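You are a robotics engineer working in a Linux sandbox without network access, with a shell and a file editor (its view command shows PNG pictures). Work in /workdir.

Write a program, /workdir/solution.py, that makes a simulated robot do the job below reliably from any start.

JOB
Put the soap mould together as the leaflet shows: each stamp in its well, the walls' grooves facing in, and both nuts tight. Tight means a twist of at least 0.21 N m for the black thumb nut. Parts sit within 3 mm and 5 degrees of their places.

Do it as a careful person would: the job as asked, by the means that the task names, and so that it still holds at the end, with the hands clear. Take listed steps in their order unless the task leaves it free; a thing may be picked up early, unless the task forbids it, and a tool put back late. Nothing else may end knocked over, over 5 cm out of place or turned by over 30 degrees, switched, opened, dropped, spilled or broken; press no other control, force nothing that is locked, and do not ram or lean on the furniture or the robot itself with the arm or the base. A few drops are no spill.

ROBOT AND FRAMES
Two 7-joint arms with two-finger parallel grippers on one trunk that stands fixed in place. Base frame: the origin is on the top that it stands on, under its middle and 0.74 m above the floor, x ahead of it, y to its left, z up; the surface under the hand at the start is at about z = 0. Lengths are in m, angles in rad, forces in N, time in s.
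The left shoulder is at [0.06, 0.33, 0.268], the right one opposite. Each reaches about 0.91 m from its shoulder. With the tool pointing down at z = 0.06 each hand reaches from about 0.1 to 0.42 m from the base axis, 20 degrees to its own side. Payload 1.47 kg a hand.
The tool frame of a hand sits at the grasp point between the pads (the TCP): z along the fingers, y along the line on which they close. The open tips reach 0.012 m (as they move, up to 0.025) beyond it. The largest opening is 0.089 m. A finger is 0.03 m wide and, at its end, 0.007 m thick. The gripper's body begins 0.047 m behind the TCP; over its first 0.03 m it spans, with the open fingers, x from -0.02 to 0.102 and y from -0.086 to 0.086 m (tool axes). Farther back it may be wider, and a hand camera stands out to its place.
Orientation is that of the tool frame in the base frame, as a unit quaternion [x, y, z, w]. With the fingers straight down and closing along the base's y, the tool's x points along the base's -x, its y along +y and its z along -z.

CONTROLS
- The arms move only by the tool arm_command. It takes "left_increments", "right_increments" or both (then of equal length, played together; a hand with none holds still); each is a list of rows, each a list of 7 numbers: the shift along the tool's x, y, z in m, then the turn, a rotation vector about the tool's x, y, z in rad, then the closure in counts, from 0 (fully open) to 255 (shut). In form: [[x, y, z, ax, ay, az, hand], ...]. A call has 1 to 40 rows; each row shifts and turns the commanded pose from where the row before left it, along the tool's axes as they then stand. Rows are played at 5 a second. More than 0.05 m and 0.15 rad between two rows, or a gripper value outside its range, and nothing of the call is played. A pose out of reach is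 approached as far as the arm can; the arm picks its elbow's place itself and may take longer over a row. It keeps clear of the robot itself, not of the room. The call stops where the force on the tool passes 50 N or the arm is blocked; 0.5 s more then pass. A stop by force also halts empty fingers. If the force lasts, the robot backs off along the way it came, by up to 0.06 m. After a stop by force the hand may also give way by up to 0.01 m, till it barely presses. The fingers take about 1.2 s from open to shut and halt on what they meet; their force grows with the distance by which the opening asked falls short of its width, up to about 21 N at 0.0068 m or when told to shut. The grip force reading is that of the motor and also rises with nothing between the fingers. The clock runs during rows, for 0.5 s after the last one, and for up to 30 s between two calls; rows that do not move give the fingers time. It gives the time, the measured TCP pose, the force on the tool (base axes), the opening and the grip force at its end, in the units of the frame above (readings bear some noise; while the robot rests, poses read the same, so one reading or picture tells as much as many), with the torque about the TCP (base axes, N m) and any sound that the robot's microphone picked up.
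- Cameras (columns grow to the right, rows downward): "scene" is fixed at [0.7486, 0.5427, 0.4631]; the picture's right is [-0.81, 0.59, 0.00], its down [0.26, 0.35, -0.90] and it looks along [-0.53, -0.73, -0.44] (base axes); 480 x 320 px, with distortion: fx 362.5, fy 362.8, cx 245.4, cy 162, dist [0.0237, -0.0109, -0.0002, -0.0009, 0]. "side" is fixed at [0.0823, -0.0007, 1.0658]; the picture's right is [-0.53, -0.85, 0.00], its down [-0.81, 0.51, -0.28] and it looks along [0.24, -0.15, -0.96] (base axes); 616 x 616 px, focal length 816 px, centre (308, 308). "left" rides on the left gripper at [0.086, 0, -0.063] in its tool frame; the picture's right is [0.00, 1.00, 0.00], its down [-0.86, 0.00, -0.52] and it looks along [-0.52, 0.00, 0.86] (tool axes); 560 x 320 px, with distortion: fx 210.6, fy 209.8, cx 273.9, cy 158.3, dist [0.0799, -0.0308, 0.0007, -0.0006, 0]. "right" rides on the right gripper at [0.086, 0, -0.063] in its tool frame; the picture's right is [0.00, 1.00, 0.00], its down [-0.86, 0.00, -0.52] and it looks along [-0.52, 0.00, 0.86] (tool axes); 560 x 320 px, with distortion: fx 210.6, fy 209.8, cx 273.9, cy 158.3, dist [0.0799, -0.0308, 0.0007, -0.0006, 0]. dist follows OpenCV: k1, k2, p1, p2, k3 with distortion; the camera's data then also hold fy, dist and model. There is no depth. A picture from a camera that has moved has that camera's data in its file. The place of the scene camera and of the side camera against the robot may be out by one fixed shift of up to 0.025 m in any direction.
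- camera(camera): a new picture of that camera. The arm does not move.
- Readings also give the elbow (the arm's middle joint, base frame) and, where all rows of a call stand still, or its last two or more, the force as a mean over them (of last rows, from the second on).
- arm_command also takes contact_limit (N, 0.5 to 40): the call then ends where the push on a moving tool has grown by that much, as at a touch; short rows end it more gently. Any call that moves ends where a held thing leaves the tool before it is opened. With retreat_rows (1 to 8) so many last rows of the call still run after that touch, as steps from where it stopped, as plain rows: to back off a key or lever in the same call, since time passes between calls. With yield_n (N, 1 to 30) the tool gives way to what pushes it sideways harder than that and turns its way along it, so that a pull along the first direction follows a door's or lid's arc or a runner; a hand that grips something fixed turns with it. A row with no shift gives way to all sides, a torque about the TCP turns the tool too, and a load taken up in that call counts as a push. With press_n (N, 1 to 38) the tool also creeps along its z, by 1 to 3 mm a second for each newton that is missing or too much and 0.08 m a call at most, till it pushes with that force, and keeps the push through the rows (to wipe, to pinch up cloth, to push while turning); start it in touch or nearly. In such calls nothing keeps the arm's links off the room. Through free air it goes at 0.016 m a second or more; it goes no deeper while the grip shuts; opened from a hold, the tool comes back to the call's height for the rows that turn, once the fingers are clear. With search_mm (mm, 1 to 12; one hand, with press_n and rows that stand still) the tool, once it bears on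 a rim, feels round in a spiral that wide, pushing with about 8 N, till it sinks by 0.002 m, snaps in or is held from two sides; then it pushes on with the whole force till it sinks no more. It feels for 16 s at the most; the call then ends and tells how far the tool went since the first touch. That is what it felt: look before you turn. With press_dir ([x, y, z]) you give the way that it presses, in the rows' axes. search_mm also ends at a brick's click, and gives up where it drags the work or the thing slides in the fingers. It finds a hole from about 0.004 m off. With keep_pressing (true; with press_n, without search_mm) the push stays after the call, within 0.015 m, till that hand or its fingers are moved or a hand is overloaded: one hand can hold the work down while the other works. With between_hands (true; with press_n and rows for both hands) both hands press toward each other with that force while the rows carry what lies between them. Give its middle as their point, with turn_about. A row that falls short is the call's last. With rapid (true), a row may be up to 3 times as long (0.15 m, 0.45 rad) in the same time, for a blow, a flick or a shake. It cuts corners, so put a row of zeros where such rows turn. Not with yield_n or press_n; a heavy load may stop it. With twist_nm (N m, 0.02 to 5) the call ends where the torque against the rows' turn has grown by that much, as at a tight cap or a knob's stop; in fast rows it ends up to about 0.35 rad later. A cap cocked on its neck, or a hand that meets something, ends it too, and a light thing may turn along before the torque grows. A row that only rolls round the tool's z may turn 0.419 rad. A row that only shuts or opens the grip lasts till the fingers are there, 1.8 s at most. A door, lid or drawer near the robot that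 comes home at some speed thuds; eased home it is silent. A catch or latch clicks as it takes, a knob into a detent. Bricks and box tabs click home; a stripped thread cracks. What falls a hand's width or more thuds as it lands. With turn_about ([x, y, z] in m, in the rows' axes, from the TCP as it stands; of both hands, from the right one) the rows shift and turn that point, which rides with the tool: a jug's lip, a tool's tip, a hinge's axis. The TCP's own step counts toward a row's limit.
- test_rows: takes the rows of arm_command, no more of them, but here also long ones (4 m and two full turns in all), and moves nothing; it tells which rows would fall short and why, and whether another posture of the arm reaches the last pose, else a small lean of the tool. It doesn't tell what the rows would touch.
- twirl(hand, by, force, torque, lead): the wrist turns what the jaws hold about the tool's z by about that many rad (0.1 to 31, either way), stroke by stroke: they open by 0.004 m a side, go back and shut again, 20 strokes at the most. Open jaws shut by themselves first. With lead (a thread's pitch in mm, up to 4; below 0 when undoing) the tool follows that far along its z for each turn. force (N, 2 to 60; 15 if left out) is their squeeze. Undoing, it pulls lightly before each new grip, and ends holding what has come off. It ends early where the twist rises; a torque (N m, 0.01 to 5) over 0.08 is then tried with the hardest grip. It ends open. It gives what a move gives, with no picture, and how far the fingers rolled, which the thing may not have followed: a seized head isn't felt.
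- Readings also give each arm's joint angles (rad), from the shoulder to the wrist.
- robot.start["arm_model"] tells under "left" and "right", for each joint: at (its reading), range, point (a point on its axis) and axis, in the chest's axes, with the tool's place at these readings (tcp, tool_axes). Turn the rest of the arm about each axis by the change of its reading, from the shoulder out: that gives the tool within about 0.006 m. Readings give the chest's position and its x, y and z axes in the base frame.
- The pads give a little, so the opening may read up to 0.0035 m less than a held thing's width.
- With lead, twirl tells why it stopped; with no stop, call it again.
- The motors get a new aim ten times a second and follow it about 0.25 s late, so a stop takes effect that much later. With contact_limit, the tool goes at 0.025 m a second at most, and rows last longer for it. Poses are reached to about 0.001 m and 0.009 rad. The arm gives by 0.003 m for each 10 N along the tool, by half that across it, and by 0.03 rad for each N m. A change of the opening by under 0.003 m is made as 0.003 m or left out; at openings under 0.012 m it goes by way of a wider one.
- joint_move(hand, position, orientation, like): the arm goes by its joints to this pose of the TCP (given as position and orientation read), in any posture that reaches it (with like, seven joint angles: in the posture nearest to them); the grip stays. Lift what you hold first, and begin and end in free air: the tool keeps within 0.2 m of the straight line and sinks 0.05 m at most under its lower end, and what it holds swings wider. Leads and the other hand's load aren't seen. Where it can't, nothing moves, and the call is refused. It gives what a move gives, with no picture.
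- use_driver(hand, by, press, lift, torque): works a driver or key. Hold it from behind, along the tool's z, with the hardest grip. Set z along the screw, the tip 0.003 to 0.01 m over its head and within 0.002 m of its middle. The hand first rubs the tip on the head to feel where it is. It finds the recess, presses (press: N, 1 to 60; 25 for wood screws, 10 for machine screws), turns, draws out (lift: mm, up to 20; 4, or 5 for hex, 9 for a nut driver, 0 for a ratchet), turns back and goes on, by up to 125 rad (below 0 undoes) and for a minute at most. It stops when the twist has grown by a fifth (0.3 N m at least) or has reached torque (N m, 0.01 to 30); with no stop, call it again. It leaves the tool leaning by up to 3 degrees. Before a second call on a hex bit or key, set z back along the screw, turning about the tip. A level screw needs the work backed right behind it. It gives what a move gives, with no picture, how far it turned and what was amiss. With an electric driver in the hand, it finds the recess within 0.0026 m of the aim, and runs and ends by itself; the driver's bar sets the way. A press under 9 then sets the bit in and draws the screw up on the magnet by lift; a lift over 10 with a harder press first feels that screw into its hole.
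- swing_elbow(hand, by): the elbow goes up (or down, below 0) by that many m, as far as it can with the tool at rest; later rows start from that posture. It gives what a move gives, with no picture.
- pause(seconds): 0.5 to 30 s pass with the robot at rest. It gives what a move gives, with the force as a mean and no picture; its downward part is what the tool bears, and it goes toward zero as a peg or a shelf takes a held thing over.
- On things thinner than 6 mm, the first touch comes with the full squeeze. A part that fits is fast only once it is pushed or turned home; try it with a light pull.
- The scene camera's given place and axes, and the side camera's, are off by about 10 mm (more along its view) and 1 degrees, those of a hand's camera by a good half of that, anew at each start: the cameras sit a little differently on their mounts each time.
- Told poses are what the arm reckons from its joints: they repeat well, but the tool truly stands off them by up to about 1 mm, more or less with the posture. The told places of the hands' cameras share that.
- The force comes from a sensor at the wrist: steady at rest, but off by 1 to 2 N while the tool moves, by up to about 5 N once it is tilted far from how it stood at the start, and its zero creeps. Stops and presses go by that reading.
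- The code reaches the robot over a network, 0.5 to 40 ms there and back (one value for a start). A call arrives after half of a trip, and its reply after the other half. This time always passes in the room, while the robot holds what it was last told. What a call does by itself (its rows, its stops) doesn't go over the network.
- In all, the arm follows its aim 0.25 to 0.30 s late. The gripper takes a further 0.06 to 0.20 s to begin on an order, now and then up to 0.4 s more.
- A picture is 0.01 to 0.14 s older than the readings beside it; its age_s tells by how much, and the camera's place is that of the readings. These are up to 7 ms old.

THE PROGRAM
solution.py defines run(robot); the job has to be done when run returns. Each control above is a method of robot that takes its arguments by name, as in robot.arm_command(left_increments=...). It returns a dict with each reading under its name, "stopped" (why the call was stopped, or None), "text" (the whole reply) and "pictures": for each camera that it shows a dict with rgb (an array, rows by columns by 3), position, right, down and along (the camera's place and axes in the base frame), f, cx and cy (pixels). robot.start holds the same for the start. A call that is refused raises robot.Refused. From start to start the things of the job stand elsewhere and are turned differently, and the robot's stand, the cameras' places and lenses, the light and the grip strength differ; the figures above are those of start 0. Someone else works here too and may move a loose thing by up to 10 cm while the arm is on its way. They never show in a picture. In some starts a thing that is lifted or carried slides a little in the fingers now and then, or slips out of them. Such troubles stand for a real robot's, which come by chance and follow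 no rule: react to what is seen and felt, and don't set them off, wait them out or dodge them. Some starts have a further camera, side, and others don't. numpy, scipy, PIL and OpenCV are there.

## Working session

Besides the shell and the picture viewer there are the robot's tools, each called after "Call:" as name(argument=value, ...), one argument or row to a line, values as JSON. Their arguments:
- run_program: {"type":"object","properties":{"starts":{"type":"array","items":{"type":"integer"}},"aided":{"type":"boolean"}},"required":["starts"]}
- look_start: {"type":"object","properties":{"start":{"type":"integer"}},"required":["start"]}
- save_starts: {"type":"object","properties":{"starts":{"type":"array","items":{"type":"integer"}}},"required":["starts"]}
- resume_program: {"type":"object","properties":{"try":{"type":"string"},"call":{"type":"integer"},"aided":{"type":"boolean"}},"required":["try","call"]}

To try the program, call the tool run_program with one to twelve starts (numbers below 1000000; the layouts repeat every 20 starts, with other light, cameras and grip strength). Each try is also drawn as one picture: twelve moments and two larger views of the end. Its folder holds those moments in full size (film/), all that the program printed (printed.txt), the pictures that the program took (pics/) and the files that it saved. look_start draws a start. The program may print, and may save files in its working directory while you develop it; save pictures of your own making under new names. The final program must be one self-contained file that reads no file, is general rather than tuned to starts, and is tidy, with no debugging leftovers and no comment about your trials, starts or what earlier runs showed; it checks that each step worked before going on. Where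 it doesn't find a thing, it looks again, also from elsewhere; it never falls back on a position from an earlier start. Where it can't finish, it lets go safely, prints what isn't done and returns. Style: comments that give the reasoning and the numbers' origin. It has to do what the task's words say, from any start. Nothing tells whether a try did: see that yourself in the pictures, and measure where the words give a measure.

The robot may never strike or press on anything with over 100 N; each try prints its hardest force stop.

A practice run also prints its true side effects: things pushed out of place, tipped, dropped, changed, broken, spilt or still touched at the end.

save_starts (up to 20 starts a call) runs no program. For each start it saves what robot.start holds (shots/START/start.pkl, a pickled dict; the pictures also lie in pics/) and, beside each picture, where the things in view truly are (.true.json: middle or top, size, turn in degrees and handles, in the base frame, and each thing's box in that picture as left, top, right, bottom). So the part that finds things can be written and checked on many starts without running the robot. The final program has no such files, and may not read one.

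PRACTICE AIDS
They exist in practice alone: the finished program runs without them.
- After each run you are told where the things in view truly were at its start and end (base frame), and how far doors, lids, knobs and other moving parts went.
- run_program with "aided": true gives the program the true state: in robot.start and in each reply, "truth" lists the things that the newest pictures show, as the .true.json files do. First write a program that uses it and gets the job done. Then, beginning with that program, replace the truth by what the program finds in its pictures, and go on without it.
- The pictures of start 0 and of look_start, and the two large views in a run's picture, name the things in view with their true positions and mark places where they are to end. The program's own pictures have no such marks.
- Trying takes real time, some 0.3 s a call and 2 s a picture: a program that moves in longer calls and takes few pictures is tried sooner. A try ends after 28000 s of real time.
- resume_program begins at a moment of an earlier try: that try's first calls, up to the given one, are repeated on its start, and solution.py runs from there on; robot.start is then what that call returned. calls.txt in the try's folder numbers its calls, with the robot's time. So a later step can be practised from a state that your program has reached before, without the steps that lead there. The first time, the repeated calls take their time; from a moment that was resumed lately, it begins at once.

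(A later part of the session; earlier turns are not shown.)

```bash
cd /workdir && cat src/10_head.py src/15_shapes.py src/16_parts.py
```

```text
"""Puts the soap mould together in the leaflet's order."""
import itertools
from functools import cache

import cv2
import numpy as np
from scipy import fft
from scipy.spatial.transform import Rotation
import sys; sys.path.insert(0, '/workdir'); from dev import dev, recorder  # dev

MM = 0.001
DEG = np.pi / 180
EX, EY, EZ = np.eye(3)


# --------------------------------------------------------------------------------------
# Poses are 4 x 4 matrices; lengths are in m.
# --------------------------------------------------------------------------------------

def shift(x=0.0, y=0.0, z=0.0):
    pose = np.eye(4)
    pose[:3, 3] = x, y, z
    return pose


def turn(axis, angle=1.0):
    pose = np.eye(4)
    pose[:3, :3] = cv2.Rodrigues(np.asarray(axis, float) * angle)[0]
    return pose


def step(six):
    """The pose that a shift and a rotation vector describe, as in a row of arm_command."""
    return shift(*six[:3]) @ turn(six[3:6])


def six_of(pose):
    return np.r_[pose[:3, 3], Rotation.from_matrix(pose[:3, :3]).as_rotvec()]


def inv(pose):
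    return np.linalg.inv(pose)


def apply(pose, points):
    return np.asarray(points, float) @ pose[:3, :3].T + pose[:3, 3]


def unit(vectors):
    return vectors / np.maximum(np.linalg.norm(vectors, axis=-1, keepdims=True), 1e-12)


def yaw_of(pose):
    return np.arctan2(pose[1, 0], pose[0, 0])


def wrap(angle):
    return (angle + np.pi) % (2 * np.pi) - np.pi


def distance(first, second, lever=0.05):
    """How far two poses are apart, with their turn counted at the end of a lever."""
    return np.linalg.norm(six_of(inv(first) @ second) * np.repeat([1, lever], 3))


def turned_about(pose, point, yaw):
    return shift(*point) @ turn(EZ, yaw) @ shift(*-point) @ pose


def pointing_down(position, yaw):
    """A tool pose with the fingers down and the camera's side (the tool's x) towards yaw."""
    return shift(*position) @ turn(EZ, yaw) @ turn(EX, np.pi)


# --------------------------------------------------------------------------------------
# Shapes
# --------------------------------------------------------------------------------------

class Box:
    def __init__(self, pose, half):
        self.pose, self.half = pose, np.asarray(half, float)

    @staticmethod
    def between(x, y, z):
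        """A box from its ranges in mm."""
        ends = np.array([x, y, z], float) * MM
        return Box(shift(*ends.mean(1)), abs(ends[:, 1] - ends[:, 0]) / 2)

    def moved(self, pose):
        return Box(pose @ self.pose, self.half)

    def grown(self, margin):
        return Box(self.pose, self.half + margin)

    def corners(self):
        return apply(self.pose, (np.array(list(np.ndindex(2, 2, 2))) * 2 - 1) * self.half)

    def hides(self, points, eye):
        to_box = inv(self.pose)
        start = apply(to_box, points)
        ray = apply(to_box, eye) - start + 1e-9
        first, second = (-self.half - start) / ray, (self.half - start) / ray
        enter, leave = np.minimum(first, second).max(1), np.maximum(first, second).min(1)
        return (leave > np.maximum(enter, 0)) & (enter < 1)


def clearance(boxes, others):
    """The least gap between two sets of boxes along their separating axes; below 0 they overlap."""
    if not len(boxes) or not len(others):
        return np.inf
    poses, halves = (np.array([getattr(box, name) for box in (*boxes, *others)]) for name in ("pose", "half"))
    first, second = np.indices((len(boxes), len(others))).reshape(2, -1) + [[0], [len(boxes)]]
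    apart = poses[second, :3, 3] - poses[first, :3, 3]
    radii = np.linalg.norm(halves, axis=1)
    rough = np.linalg.norm(apart, axis=1) - radii[first] - radii[second]
    near = rough < 0.03
    if not near.any():
        return rough.min()
    first, second, apart = first[near], second[near], apart[near]
    a, b = poses[first, :3, :3].swapaxes(1, 2), poses[second, :3, :3].swapaxes(1, 2)
    axes = unit(np.concatenate([a, b, np.cross(a[:, :, None], b[:, None] + 1e-6).reshape(-1, 9, 3) + 1e-9], 1))
    extent = sum((abs(axes @ own.swapaxes(1, 2)) * halves[index, None]).sum(2) for own, index in ((a, first), (b, second)))
    return (abs(np.einsum("nij,nj->ni", axes, apart)) - extent).max(1).min()


class Shape:
    """Edges to look for in pictures, and boxes that stand for the solid."""

    def __init__(self, spacing):
        self.spacing, self.rows, self.boxes, self.screens = spacing * MM, np.zeros((0, 13)), [], []

    def add(self, points, tangents, first, second, weight):
        """Edge points (mm) with the normals of the two faces that meet there."""
        columns = np.broadcast_arrays(np.asarray(points) * MM, unit(np.asarray(tangents, float)), first, second)
        self.rows = np.r_[self.rows, np.c_[np.hstack(columns), np.full(len(points), weight)]]

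    def line(self, a, b, first=EZ, second=EZ, weight=1.0):
        a, b = np.array(a, float), np.array(b, float)
        count = max(1, int(np.linalg.norm(b - a) * MM / self.spacing))
        self.add(a + (b - a) * ((np.arange(count) + 0.5) / count)[:, None], b - a, first, second, weight)

    def polygon(self, corners, z, weight=1.0):
        for a, b in zip(corners, corners[1:] + corners[:1]):
            self.line([*a, z], [*b, z], weight=weight)

    def circle(self, centre, radius, face=EZ, outer=False, weight=1.0, arc=(0, 360)):
        count = int(radius * MM * (arc[1] - arc[0]) * DEG / self.spacing)
        angles = (arc[0] + (arc[1] - arc[0]) * (np.arange(count) + 0.5) / count) * DEG
        out = np.c_[np.cos(angles), np.sin(angles), np.zeros(count)]
        self.add(np.array(centre) + radius * out, np.cross(EZ, out), face, out if outer else face, weight)

    def visible_edges(self, eye):
        points, tangents, first, second, weights = np.split(self.rows, [3, 6, 9, 12], axis=1)
        sight = unit(eye - points)
        keep = np.maximum((sight * first).sum(1), (sight * second).sum(1)) > 0.05
        for box in self.screens:
            keep[keep] = ~box.hides(points[keep] + 1.5 * MM * sight[keep], eye)
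        return points[keep], tangents[keep], weights[keep, 0]

    def outline(self, pose):
        """The edges that a pose puts into the x-y plane."""
        points, tangents = apply(pose, self.rows[:, :3]), self.rows[:, 3:6] @ pose[:3, :3].T
        keep = (abs(points[:, 2]) < 0.1 * MM) & (abs(tangents[:, 2]) < 0.1)
        return points[keep], tangents[keep], self.rows[keep, 12]


# All sizes are in mm, measured in close-up pictures. The base's frame lies in the middle of its
# top face, with x along it.
BASE_TOP = 33 * MM
WELL_X, WELL_Y, WELL_DEPTH = 62, 27, 5
POST_TOP, STUD_X, COLLAR_TOP, STUD_TOP = 38, 132, 40.5, 60


def base_shape():
    shape = Shape(3)
    shape.polygon([(-148, -76), (148, -76), (148, 76), (-148, 76)], 0)
    for a in (-1, 1):
        for x in (-WELL_X, 0, WELL_X):
            # A well's rim blurs into the edge of its floor, so it counts for little.
            shape.circle([x, a * WELL_Y, 0], 19, weight=0.3)
        shape.circle([a * STUD_X, 0, COLLAR_TOP], 9, weight=1.5)
        shape.screens += [Box.between([a * 123, a * 141], [-9, 9], [0, COLLAR_TOP - 1]),
                          Box.between([a * 128, a * 136], [-4, 4], [0, STUD_TOP])]
        for b in (-1, 1):
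            peg = [(83.1, 44.1), (90.1, 44.1), (90.1, 51.1), (83.1, 51.1)]
            angle = [(90.6, 51.6), (101.6, 51.6), (101.6, 41.2), (105.6, 41.2),
                     (105.6, 66.6), (80.2, 66.6), (80.2, 62.6), (90.6, 62.6)]
            for corners in (peg, angle):
                shape.polygon([(a * x, b * y) for x, y in corners], POST_TOP)
            shape.screens.append(Box.between([a * 79.5, a * 106], [b * 40.5, b * 67], [0, POST_TOP - 0.5]))
    shape.boxes = shape.screens + [Box.between([-148, 148], [-76, 76], [-BASE_TOP / MM, 0])]
    return shape


def leaflet_shape():
    """An A3 sheet with x up its slope, and the stand behind it."""
    shape = Shape(6)
    shape.polygon([(-148, -209), (148, -209), (148, 209), (-148, 209)], 0)
    shape.boxes = [Box.between([-150, 150], [-212, 212], [-150, 0])]
    return shape


BASE, LEAFLET = base_shape(), leaflet_shape()
LEAFLET_SLOPE = turn(EY, -60 * DEG)


def tip_reach(opening):
    """How far the tips reach beyond the TCP; they swing back as the jaws open (felt on the table)."""
    return np.interp(opening, [0.010, 0.037, 0.054, 0.072, 0.089], [0.025, 0.0242, 0.022, 0.018, 0.012])


@cache
def finger_boxes(opening):
    half, tip = max(opening, 0) / 2 / MM, tip_reach(opening) / MM
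    boxes = []
    for side in (-1, 1):
        boxes += [Box.between([-15.5, 15.5], [side * half, side * (half + 7)], [tip - 16, tip]),
                  Box.between([-15.5, 15.5], [side * half, side * (half + 12)], [tip - 45, tip - 16]),
                  Box.between([-15.5, 15.5], [side * half, side * (half + 20)], [tip - 62, tip - 45]),
                  Box.between([-15.5, 15.5], [side * (half + 5), side * (half + 42)], [tip - 85, tip - 58])]
    return boxes



CAMERA_BOX = Box.between([15, 103], [-15, 15], [-80, -47])
BODY_BOXES = [Box.between([-38, 38], [-50, 50], [-150, -60]), Box.between([-45, 45], [-45, 45], [-290, -150])]


def gripper_boxes(opening):
    """The fingers, the camera on its arm, the gripper's body and the wrist, in the tool's frame."""
    return finger_boxes(opening) + [CAMERA_BOX] + BODY_BOXES


def moved(boxes, pose):
    return [box.moved(pose) for box in boxes]


def lowest(boxes):
    return min(box.pose[2, 3] - abs(box.pose[2, :3]) @ box.half for box in boxes)

CUT = 2.6       # half the width of a groove or slot


def plate_shape(length, thickness, grooves=(), slots=(), slot_side=1):
    """A wall or divider, 40 high, about its middle. Grooves are on +y; slots reach half way."""
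    a, b, shape = length / 2, thickness / 2, Shape(1.5)
    for up in (-1, 1):
        z, face = 20 * up, up * EZ
        through = list(slots) if up == slot_side else []
        for side in (-1, 1):
            cuts = through + list(grooves if side > 0 else [])
            ends = [-a] + [x + s * CUT for x in cuts for s in (-1, 1)] + [a]
            for begin, end in zip(ends[::2], ends[1::2]):
                shape.line([begin, side * b, z], [end, side * b, z], face, side * EY, 0.4)
            shape.line([side * a, -b, z], [side * a, b, z], face, side * EX, 1.5)
            shape.line([up * a, side * b, -20], [up * a, side * b, 20], up * EX, side * EY, 0.6)
            for x in grooves:
                shape.line([x + side * CUT, b - 4, z], [x + side * CUT, b, z], face, face, 1.5)
            for x in through:
                shape.line([x + side * CUT, -b, z], [x + side * CUT, b, z], face, face, 1.5)
            for x in slots:
                shape.line([x + up * CUT, side * b, 0], [x + up * CUT, side * b, 20 * slot_side],
                           side * EY, side * EY, 0.6)
        for x in grooves:
            shape.line([x - CUT, b - 4, z], [x + CUT, b - 4, z], face, face)
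            shape.line([x + up * CUT, b, -20], [x + up * CUT, b, 20], EY, EY, 0.6)
    shape.boxes = [Box.between([-a, a], [-b, b], [-20, 20])]
    return shape


def disc_shape(radius, height, hole=0):
    shape = Shape(1.5)
    for up in (-1, 1):
        shape.circle([0, 0, up * height / 2], radius, up * EZ, outer=True)
        if hole:
            shape.circle([0, 0, up * height / 2], hole, up * EZ)
    # Three boxes turned against each other stand for the round.
    box = Box.between([-0.93 * radius, 0.93 * radius], [-radius / 2, radius / 2], [-height / 2, height / 2])
    shape.boxes = [box.moved(turn(EZ, angle * DEG)) for angle in (0, 60, 120)]
    return shape


def bar_shape():
    shape = Shape(2)
    for up in (-1, 1):
        for side in (-1, 1):
            shape.line([-121, side * 7, 6 * up], [121, side * 7, 6 * up], up * EZ, side * EY, 0.5)
            shape.circle([side * STUD_X, 0, 6 * up], 13, up * EZ, outer=True,
                         arc=(-145, 145) if side > 0 else (35, 325))
            shape.circle([side * STUD_X, 0, 6 * up], 4.6, up * EZ, weight=1.5)
    shape.boxes = [Box.between([-121, 121], [-7, 7], [-6, 6]),
                   Box.between([-145, -119], [-12, 12], [-6, 6]), Box.between([119, 145], [-12, 12], [-6, 6])]
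    return shape


class Kind:
    """A sort of part, with its frame in its middle.

    'colour' has the ranges of hue (degrees), saturation (%) and value that it shows in light and
    shade. A half turn about an axis in 'same' changes nothing, one about 'twin' only its grooves
    or slots. Its 'seats' are x, y, z and yaw on the base; it meets its guides 'entry' above them.
    """

    def __init__(self, name, size, shape, colour, seats, entry, same=(), twin=None):
        self.name, self.shape, self.colour, self.entry = name, shape, np.array(colour, float), entry * MM
        self.size = self.length, self.width, self.height = np.array(size) * MM
        self.seats = [shift(x * MM, y * MM, z * MM) @ turn(EZ, yaw * DEG) for x, y, z, yaw in seats]
        self.round = self.length == self.width
        self.twins = [np.eye(4)] + ([] if twin is None else [turn(twin, np.pi)])
        self.alike = [np.eye(4)] + [turn(axis, np.pi) for axis in same]
        if self.round:
            self.alike = [flip @ turn(EZ, yaw * DEG) for flip in self.alike for yaw in range(0, 360, 15)]
        # Points just inside the solid, where its colour is to be seen.
        t = np.linspace(-1, 1, 12, endpoint=False)
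        x, y = (0.3 * np.cos(np.pi * t), 0.3 * np.sin(np.pi * t)) if self.round else (0.4 * t, 0 * t)
        self.core = np.array([(a * self.length, b * self.width, side * (self.height / 2 - 1.5 * MM))
                              for a, b in zip(x, y) for side in (-1, 1)])

    def coloured(self, rgb):
        hue, saturation, value = np.moveaxis(cv2.cvtColor(np.float32(rgb), cv2.COLOR_RGB2HSV), -1, 0)
        low, high = self.colour.T
        return (((hue - low[0]) % 360 <= high[0] - low[0]) & (low[1] <= 100 * saturation)
                & (100 * saturation <= high[1]) & (low[2] <= value) & (value <= high[2]))

    def below_middle(self, pose):
        """How far the part reaches under its middle."""
        up = abs(pose[2, :3])
        return (np.hypot(*up[:2]) * self.width + up[2] * self.height if self.round else up @ self.size) / 2


def stamp_kind(name, colour, x):
    seats = [(x, side * WELL_Y, 14.5 / 2 - WELL_DEPTH, 0) for side in (-1, 1)]
    return Kind(name + " stamp", (36, 36, 14.5), disc_shape(17.75, 14.5), colour, seats, WELL_DEPTH)


# The leaflet has the lavender stamps on the left, the pine in the middle and the honey on the right.
STAMPS = [stamp_kind("lavender", [(250, 345), (20, 70), (30, 255)], -WELL_X),
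          stamp_kind("pine", [(70, 160), (26, 85), (20, 190)], 0),
          stamp_kind("honey", [(32, 56), (60, 100), (70, 255)], WELL_X)]
WOOD = [(20, 50), (18, 62), (90, 255)]
LONG_WALL = Kind("long wall", (180, 10, 40), plate_shape(180, 10, grooves=(-31, 31)), WOOD,
                 [(0, -57, 20, 0), (0, 57, 20, 180)], POST_TOP, same=[EY], twin=EZ)
SHORT_WALL = Kind("short wall", (102, 10, 40), plate_shape(102, 10, grooves=(0,)), WOOD,
                  [(96, 0, 20, 90), (-96, 0, 20, -90)], POST_TOP, same=[EY], twin=EZ)
LONG_DIVIDER = Kind("long divider", (189, 4, 40), plate_shape(189, 4, slots=(-31, 31)), [(0, 360), (0, 24), (90, 255)],
                    [(0, 0, 20, 0)], 40, same=[EZ], twin=EX)
CROSS_DIVIDER = Kind("cross divider", (111, 4, 40), plate_shape(111, 4, slots=(0,), slot_side=-1),
                     [(195, 235), (22, 85), (40, 255)], [(31, 0, 20, 90), (-31, 0, 20, 90)], 40, same=[EZ], twin=EX)
BAR = Kind("clamp bar", (290, 14, 12), bar_shape(), [(-15, 11), (28, 100), (50, 255)],
           [(0, 0, 46, 0)], STUD_TOP - 40, same=[EX, EY, EZ])
NUT = Kind("thumb nut", (30, 30, 17), disc_shape(14.5, 17, 3.8), [(0, 360), (0, 42), (0, 125)],
           [(side * STUD_X, 0, 52 + 17 / 2, 0) for side in (-1, 1)], STUD_TOP - 52, same=[EX])
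KINDS = STAMPS + [LONG_WALL, SHORT_WALL, LONG_DIVIDER, CROSS_DIVIDER, BAR, NUT]     # in the leaflet's order
```

```bash
cd /workdir && cat src/20_view.py src/30_find.py
```

```text
# --------------------------------------------------------------------------------------
# Pictures and edge fits
# --------------------------------------------------------------------------------------

class View:
    """A picture of a hand camera. Its pose follows that hand's calibration."""

    def __init__(self, picture, hand):
        self.hand, self.opening = hand, hand.opening
        axes = np.array([picture["right"], picture["down"], picture["along"]], float).T
        # The place comes from the tool's reading, since moves are reckoned in that; the picture's
        # axes have more digits than the tool's quaternion.
        self.tool = shift(*hand.pose[:3, 3])
        self.tool[:3, :3] = Rotation.from_matrix(axes @ CAMERA_IN_TOOL[:3, :3].T).as_matrix()
        self.told = self.tool @ CAMERA_IN_TOOL
        self.focal = np.array([picture["f"], picture.get("fy", picture["f"])], float)
        self.centre = np.array([picture["cx"], picture["cy"]], float)
        self.dist = np.array(picture.get("dist", np.zeros(5)), float)
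        self.rgb = cv2.GaussianBlur(np.asarray(picture["rgb"], np.float32), (0, 0), 0.6)
        self.mask_fingers()

    @property
    def pose(self):
        return self.told @ self.hand.mount

    def pixels(self, local):
        """Pixels of points given in the camera's frame."""
        depth = np.maximum(local[..., 2], 1e-3)
        x, y = local[..., 0] / depth, local[..., 1] / depth
        k1, k2, p1, p2, k3 = self.dist
        r2 = np.minimum(x * x + y * y, 2.6)     # past the corners the polynomial folds back
        gain = 1 + r2 * (k1 + r2 * (k2 + r2 * k3))
        bent = [x * gain + 2 * p1 * x * y + p2 * (r2 + 2 * x * x),
                y * gain + p1 * (r2 + 2 * y * y) + 2 * p2 * x * y]
        return np.stack(bent, -1) * self.focal + self.centre

    def project(self, points):
        return self.pixels(apply(inv(self.pose), points))

    def shows(self, pixels, border=3):
        """Which pixels lie in the picture and beside the fingers."""
        inner = np.clip(pixels, border, np.array(self.rgb.shape[1::-1]) - 1 - border)
        columns, rows = np.moveaxis(np.int32(inner.round()), -1, 0)
        return (inner == pixels).all(-1) & (self.fingers[rows, columns] == 0)

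    def sample(self, pixels):
        pixels = pixels.astype(np.float32)
        return cv2.remap(self.rgb, pixels[..., 0], pixels[..., 1], cv2.INTER_LINEAR, borderMode=cv2.BORDER_REPLICATE)

    def mask_fingers(self):
        self.fingers = np.zeros(self.rgb.shape[:2], np.uint8)
        to_camera = inv(CAMERA_IN_TOOL @ self.hand.mount)
        for box in finger_boxes(self.opening):
            corners = self.pixels(apply(to_camera, box.grown(0.7 * MM).corners()))
            cv2.fillConvexPoly(self.fingers, cv2.convexHull(np.int32(corners.round())), 1)

    def from_above(self, grid):
        """The picture as it falls on a grid of points, and where it shows them."""
        local = apply(inv(self.pose), grid)
        pixels = self.pixels(local)
        return self.sample(pixels), self.shows(pixels) & (local[..., 2] > 0.02)

    def edge_offsets(self, pixels, normals, reach):
        """For each pixel, how far along its normal the best edge lies, and how strong that is."""
        steps = np.arange(-reach - 1.0, reach + 1.01, 0.5)
        line = pixels[:, None] + steps[:, None] * normals[:, None]
        along = normals[:, None, ::-1] * [1, -1]
        profile = sum(self.sample(line + k * along) for k in (-1, 0, 1)) / 3
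        slope = np.linalg.norm(profile[:, 2:] - profile[:, :-2], axis=2)
        before, here, after = slope[:, :-2], slope[:, 1:-1], slope[:, 2:]
        steps = steps[2:-2]
        nearness = np.exp(-(steps / reach) ** 2)
        merit = np.sqrt(here) * nearness * ((here >= before) & (here > after))
        best = np.arange(len(pixels)), merit.argmax(1)
        curve = np.minimum(before[best] - 2 * here[best] + after[best], -1e-6)
        offsets = steps[best[1]] + np.clip(0.25 * (before[best] - after[best]) / curve, -0.25, 0.25)
        # Grain and contrast both grow with the root of the brightness, so shade does not matter.
        strength = here[best] / np.sqrt(profile.mean((1, 2)) + 10) * (merit[best] > 0)
        return offsets, strength


class Fit:
    """A pose found in pictures: 'support' is the share of the expected edges that are there."""

    def __init__(self, pose, support, count):
        self.pose, self.support, self.count = pose, support, count


def edge_terms(view, shape, pose, reach, others=()):
    """Compares a shape's visible edges with a picture.

    Gives the edge points, their offsets in pixels, their weights, the edges' strengths, and how
    the offsets change as the points shift in the shape's frame.
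    """
    to_camera = inv(view.pose) @ pose
    eye = inv(to_camera)[:3, 3]
    points, tangents, weights = shape.visible_edges(eye)
    local = apply(to_camera, points)
    pixels = view.pixels(local)
    keep = view.shows(pixels, reach + 2) & (local[:, 2] > 0.02)
    for box in others:
        keep[keep] = ~box.hides(apply(pose, points[keep]), view.pose[:3, 3])
    points, tangents, weights, local, pixels = (a[keep] for a in (points, tangents, weights, local, pixels))
    if not len(points):
        return points, weights, weights, weights, points
    rates = np.stack([view.pixels(local + 1e-5 * to_camera[:3, k]) - pixels for k in range(3)], -1) / 1e-5
    running = np.einsum("nij,nj->ni", rates, tangents)
    normals = unit(running)[:, ::-1] * [1, -1]
    offsets, strength = view.edge_offsets(pixels, normals, reach)
    # Points that crowd into one pixel tell no more than one would.
    weights = weights * np.minimum(1, np.linalg.norm(running, axis=1) * shape.spacing / 2)
    return points, offsets, weights, strength, np.einsum("ni,nij->nj", normals, rates)


def fit(views, shape, start, spread, reaches=(5, 3.5, 2.5, 2, 1.5), others=(), mount_of=None, motions=()):
    """Draws a shape onto its edges in the views, by Gauss-Newton steps with a shrinking search.

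    'spread' tells how far the pose may be from 'start' along and about the shape's axes, and
    'motions' are steps that it may have made besides. With 'mount_of', that hand's camera mount
    is fitted as well.
    """
    mount_spread = [8 * MM] * 3 + [1 * DEG] * 3     # "a good half" of 10 mm and 1 degree
    variance = np.diag(np.r_[spread, mount_spread] ** 2)
    variance[:6, :6] += sum(np.outer(motion, motion) for motion in motions)
    stiffness = np.linalg.inv(variance)
    pose, support, count = start, 0.0, 0.0
    for reach in reaches if views else ():
        rates, offsets, weights, strengths = [], [], [], []
        for view in views:
            points, offset, weight, strength, rate = edge_terms(view, shape, pose, reach, others)
            to_camera = inv(view.pose) @ pose
            seen_rate = rate @ to_camera[:3, :3].T * (view.hand is mount_of)
            rates.append(np.c_[rate, np.cross(points, rate),
                               -seen_rate, -np.cross(apply(to_camera, points), seen_rate)])
            offsets.append(offset), weights.append(weight), strengths.append(strength)
        rates, offsets, weights, strengths = map(np.concatenate, (rates, offsets, weights, strengths))
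        count = weights.sum()
        if count < 5:
            return Fit(start, 0.0, count)
        trust = strengths ** 2 / (strengths ** 2 + 0.4 ** 2)
        away = np.r_[six_of(inv(start) @ pose), six_of(mount_of.mount) if mount_of else np.zeros(6)]
        change = np.zeros(12)
        for _ in range(6):
            left = offsets - rates @ change
            weight = weights * trust / (1 + (left / (0.3 * reach)) ** 2)
            change = np.linalg.solve((rates.T * weight) @ rates + stiffness,
                                     (rates.T * weight) @ offsets - stiffness @ away)
        pose = pose @ step(change[:6])
        if mount_of:
            mount_of.mount = mount_of.mount @ step(change[6:])
        support = (weights * trust * np.exp(-(left / 0.9) ** 2)).sum() / count
    return Fit(pose, support, count)


class Plan:
    """Several views laid over the x-y plane of a frame, as a map with x down its rows."""

    def __init__(self, views, frame, area, pitch):
        self.frame, self.pitch = frame @ shift(area[0], area[2]), pitch
        x, y = np.meshgrid(np.arange(0, area[1] - area[0], pitch), np.arange(0, area[3] - area[2], pitch),
                           indexing="ij")
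        grid = apply(self.frame, np.stack([x, y, 0 * x], -1))
        self.images, self.seen = map(np.array, zip(*(view.from_above(grid) for view in views)))
        # Edge directions go in as doubled angles, so that clutter and edges off the plane cancel.
        edges = []
        for image in np.sqrt(self.images + 10):
            gx, gy = cv2.Sobel(image, -1, 0, 1) / 8, cv2.Sobel(image, -1, 1, 0) / 8
            xx, yy, xy = (gx * gx).sum(2), (gy * gy).sum(2), (gx * gy).sum(2)
            edges.append((xx - yy + 2j * xy) / (xx + yy + 0.2 ** 2))
        self.edges = self.mean(edges)

    def mean(self, maps):
        """The mean over the views that show a place; what only one of them shows counts for less."""
        return (np.array(maps) * self.seen).sum(0) / (self.seen.sum(0) + np.float32(0.3))

    def match(self, outline, yaws):
        """For each place, how well the outline (points, tangents, weights) fits, and at which yaw."""
        points, tangents, weights = outline
        margin = int(np.hypot(*points[:, :2].T).max() / self.pitch) + 2
        size = [fft.next_fast_len(count + margin) for count in self.edges.shape]
        spectrum = fft.fft2(np.complex64(self.edges), size)
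        best, best_yaw = np.full(self.edges.shape, -1.0), np.zeros(self.edges.shape)
        for yaw in yaws:
            cells = np.int32(np.round(apply(turn(EZ, yaw), points)[:, :2] / self.pitch))
            template = np.zeros(size, np.complex64)
            np.add.at(template, tuple(cells.T), -weights * np.exp(2j * (np.arctan2(*tangents.T[1::-1]) + yaw)))
            score = fft.ifft2(spectrum * fft.fft2(template).conj()).real[:best.shape[0], :best.shape[1]]
            score = score / weights[weights > 0].sum()
            best_yaw[score > best] = yaw
            best = np.maximum(best, score)
        return best, best_yaw

    def peaks(self, score, yaws, least, most, apart=8 * MM):
        """The scores and poses of the best places."""
        size = 2 * int(apart / self.pitch) + 1
        cells = np.argwhere((score >= cv2.dilate(score, np.ones((size, size), np.uint8))) & (score > least))
        return [(score[row, column], self.frame @ shift(row * self.pitch, column * self.pitch) @ turn(EZ, yaws[row, column]))
                for row, column in cells[np.argsort(-score[tuple(cells.T)])][:most]]


# --------------------------------------------------------------------------------------
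# Finding things
# --------------------------------------------------------------------------------------

TABLE = (0.05, 0.62, -0.72, 0.66)       # the ranges of x and y that the hands reach
FELT = 8 * MM                           # the tray and the rack are boards with felt on them
FLOORS = np.array([0, FELT, 2 * FELT])  # the highest is that of the bar's supports
SURE, PLAUSIBLE, DOUBTFUL = 0.6, 0.45, 0.3      # for the share of a thing's edges that are seen
LEVEL = [8 * MM, 8 * MM, 0.3 * MM, 0.1 * DEG, 0.1 * DEG, 3 * DEG]   # spread of what stands on the table


def levelled(pose, height):
    return shift(*pose[:2, 3], height) @ turn(EZ, yaw_of(pose))


def find_base(views, others=()):
    """The best fit of the base in any one view, since a camera not yet calibrated misjudges distances."""
    points, tangents, weights = BASE.outline(np.eye(4))
    starts = []
    for view in views:
        plan = Plan([view], shift(z=BASE_TOP), TABLE, 4 * MM)
        score, yaws = plan.match((points, tangents, np.ones_like(weights)), np.arange(0, 180, 3) * DEG)
        starts += [(score, view, pose) for score, pose in plan.peaks(score, yaws, 0.1, 2)]
    fits = [fit([view], BASE, pose, [8 * MM] * 3 + [1 * DEG] * 3, (5, 4, 3, 2, 1.5), others)
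            for _, view, pose in sorted(starts, key=lambda start: -start[0])[:10]]
    return max(fits, key=lambda found: found.support * min(found.count, 200), default=None)


def calibrate(hand, views, base):
    """Fits a hand's camera mount to the base, from the middle view outwards; gives the base's fit."""
    middle = len(views) // 2
    for some in (views[middle:middle + 1], views[middle - 1:middle + 2], views, views):
        found = fit(some, BASE, levelled(base, BASE_TOP), LEVEL, (12, 9, 6, 4, 3, 2) if len(some) < len(views)
                    else (6, 4, 3, 2, 1.5, 1.5), mount_of=hand)
        base = found.pose
    return found


def find_leaflet(views):
    """The leaflet's pose, or None. It leans back by 30 degrees somewhere ahead of the base."""
    starts = []
    for foot in np.arange(0.38, 0.62, 0.008):
        plan = Plan(views, shift(foot) @ LEAFLET_SLOPE, (-0.02, 0.32, -0.55, 0.45), 4 * MM)
        starts += plan.peaks(*plan.match(LEAFLET.outline(np.eye(4)), np.arange(-8, 9, 2) * DEG), 0.15, 1)
    fits = [fit(views, LEAFLET, pose, [10 * MM] * 3 + [2 * DEG] * 3)
            for _, pose in sorted(starts, key=lambda start: -start[0])[:3]]
    best = max(fits, key=lambda found: found.support, default=None)
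    return best.pose if best and best.support > 0.3 else None


class Thing:
    """A part where it was seen; 'quality' tells how well its edges and its colour were there."""

    def __init__(self, kind, pose, quality=1.0, count=0.0):
        self.kind, self.pose, self.quality, self.count = kind, pose, quality, count
        self.failures = 0

    @property
    def place(self):
        return self.pose[:3, 3]

    @property
    def tilt(self):
        return np.arccos(min(abs(self.pose[2, 2]), 1))

    def boxes(self):
        return [box.moved(self.pose) for box in self.kind.shape.boxes]


def nearest_views(views, point, most=6):
    """The closest views that show a point, all of one hand, as the arms disagree by a little."""
    views = sorted((view for view in views if view.shows(view.project(point[None]), 10)[0]
                    and (point - view.pose[:3, 3]) @ view.pose[:3, 2] > 0),
                   key=lambda view: np.linalg.norm(view.pose[:3, 3] - point))
    by_hand = [[view for view in views if view.hand is hand][:most] for hand in {view.hand for view in views}]
    return max(by_hand, default=[],
               key=lambda some: sum(np.linalg.norm(view.pose[:3, 3] - point) ** -2 for view in some))


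def colour_share(views, kind, pose, others=()):
    points = apply(pose, kind.core)
    points = points[points[:, 2] >= np.median(points[:, 2]) - 2 * MM]
    hits = []
    for view in views:
        pixels = view.project(points)
        keep = view.shows(pixels)
        for box in others:
            keep &= ~box.hides(points, view.pose[:3, 3])
        hits += list(kind.coloured(view.sample(pixels[None]))[0, keep])
    return np.mean(hits) if hits else 0.0


def examine(views, kind, start, spread, others=(), reaches=(5, 3.5, 2.5, 2, 1.5)):
    """Fits a part near a start pose, either way round."""
    others = [box for box in others
              if np.linalg.norm(box.pose[:3, 3] - start[:3, 3]) < np.linalg.norm(box.half) + kind.length / 2 + 0.08]
    fits = [fit(views, kind.shape, start @ twin, spread, reaches, others) for twin in kind.twins]
    best = max(fits, key=lambda found: found.support)
    colour = min(1, colour_share(views, kind, best.pose, others) / 0.6)
    return Thing(kind, best.pose, best.support * colour, best.count)


def rests(kind):
    """The ways a part may lie, the likelier first: its attitudes and the heights of its top.

    It lies on the table or on the felt of the tray or rack, 8 mm higher; the bar also on its
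    supports. Discs that are tilted or on edge are tried from wherever their colour shows.
    """
    floors = np.array([16, 8, 0] if kind is BAR else [8, 0]) * MM
    attitudes = [np.eye(4)] + ([turn(EX, np.pi / 2)] if len(kind.twins) > 1 else [])
    return [(attitude, floors + 2 * kind.below_middle(attitude)) for attitude in attitudes]


class Search:
    """Looks for parts in an area of the table, in the given views."""

    def __init__(self, views, area=TABLE):
        self.views, self.area, self.plans = views, area, {}

    def plan(self, height):
        level = round(height / (2 * MM))
        if level not in self.plans:
            self.plans[level] = Plan(self.views, shift(z=level * 2 * MM), self.area, 1.5 * MM)
        return self.plans[level]

    def colours(self, kind, plan, radius):
        share = plan.mean([kind.coloured(image) for image in plan.images])
        return cv2.GaussianBlur(np.float32(share), (0, 0), radius / plan.pitch)

    def outlines(self, kind, attitude, tops):
        down = shift(z=-kind.below_middle(attitude)) @ attitude
        yaws = [0] if kind.round else np.arange(0, np.pi, 6 * MM / kind.length)
        starts = []
        for top in tops:
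            plan = self.plan(top)
            score, yaw = plan.match(kind.shape.outline(down), yaws)
            colour = np.minimum(1, 2 * self.colours(kind, plan, 6 * MM if kind.round else 1.5 * MM))
            starts += [(score, shift(z=top - pose[2, 3]) @ pose @ down)
                       for score, pose in plan.peaks(score * colour, yaw, 0.2, 8)]
        return [pose for _, pose in sorted(starts, key=lambda start: -start[0])]

    def blobs(self, kind):
        """Places where a disc's colour stands out. Felt has the nut's colour but is less dark."""
        plan = self.plan(0.016)
        score = self.colours(kind, plan, 6 * MM)
        if kind is NUT:
            bright = np.float32(plan.mean(np.log(plan.images.max(-1) + 10)))
            inner, outer = (cv2.GaussianBlur(bright, (0, 0), radius / plan.pitch) for radius in (6 * MM, 18 * MM))
            score = score * (outer - inner) * (plan.seen.sum(0) > 1)
        else:
            score = score - self.colours(kind, plan, 18 * MM)
        return [pose for _, pose in plan.peaks(score, 0 * score, 0.08, 6)]

    def tumbled(self, kind, place, others):
        """The best fit of a disc at any tilt."""
        views = nearest_views(self.views, place, 4)
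        starts = [shift(*place) @ turn(EZ, yaw) @ turn(EX, tilt * DEG)
                  for tilt in (25, 55, 90) for yaw in np.arange(0, 360 if tilt < 90 else 180, 45) * DEG]
        spread = [6 * MM] * 3 + [15 * DEG] * 3
        fits = sorted((fit(views, kind.shape, start, spread, (5, 3.5, 2.5)) for start in starts),
                      key=lambda found: -found.support)
        return max((examine(nearest_views(self.views, place), kind, found.pose, spread, others, (3, 2, 1.5))
                    for found in fits[:3]), key=lambda thing: thing.quality)

    def find(self, kind, count, others):
        """Up to 'count' parts of a kind that lie clear of the boxes in 'others', the best first."""
        found = []

        def free(thing):
            return clearance(thing.boxes(), others) > -3 * MM and -6 * MM < thing.place[2] - kind.below_middle(thing.pose) < 0.05

        def best(least):
            kept = []
            for thing in sorted(found, key=lambda thing: -thing.quality):
                if thing.quality > least and all(clearance(thing.boxes(), other.boxes()) > -3 * MM for other in kept):
                    kept.append(thing)
            return kept[:count]

        for attitude, tops in rests(kind):
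            if len(best(SURE)) < count:
                tilt = 15 * DEG if kind.round else 4 * DEG
                starts = [start for start in self.outlines(kind, attitude, tops) if free(Thing(kind, start))]
                found += filter(free, (examine(nearest_views(self.views, start[:3, 3]), kind, start,
                                               [4 * MM] * 3 + [tilt] * 3, others) for start in starts[:2 * count + 4]))
        if kind.round and len(best(SURE)) < count:
            sure = [box for thing in best(SURE) for box in thing.boxes()]
            places = [pose[:3, 3] for pose in self.blobs(kind) if clearance([Box(pose, [MM] * 3)], others + sure) > 0]
            found += filter(free, (self.tumbled(kind, place, others) for place in places[:count + 2]))
        self.found = found
        return best(DOUBTFUL)


def disc_pose(place, normal):
    """A disc's pose with its z up and its x level."""
    normal = normal * (1 if normal[2] >= 0 else -1)
    yaw = np.arctan2(normal[0], -normal[1]) if normal[2] < np.cos(0.5 * DEG) else 0
    return shift(*place) @ turn(EZ, yaw) @ turn(EX, np.arccos(min(normal[2], 1)))
```

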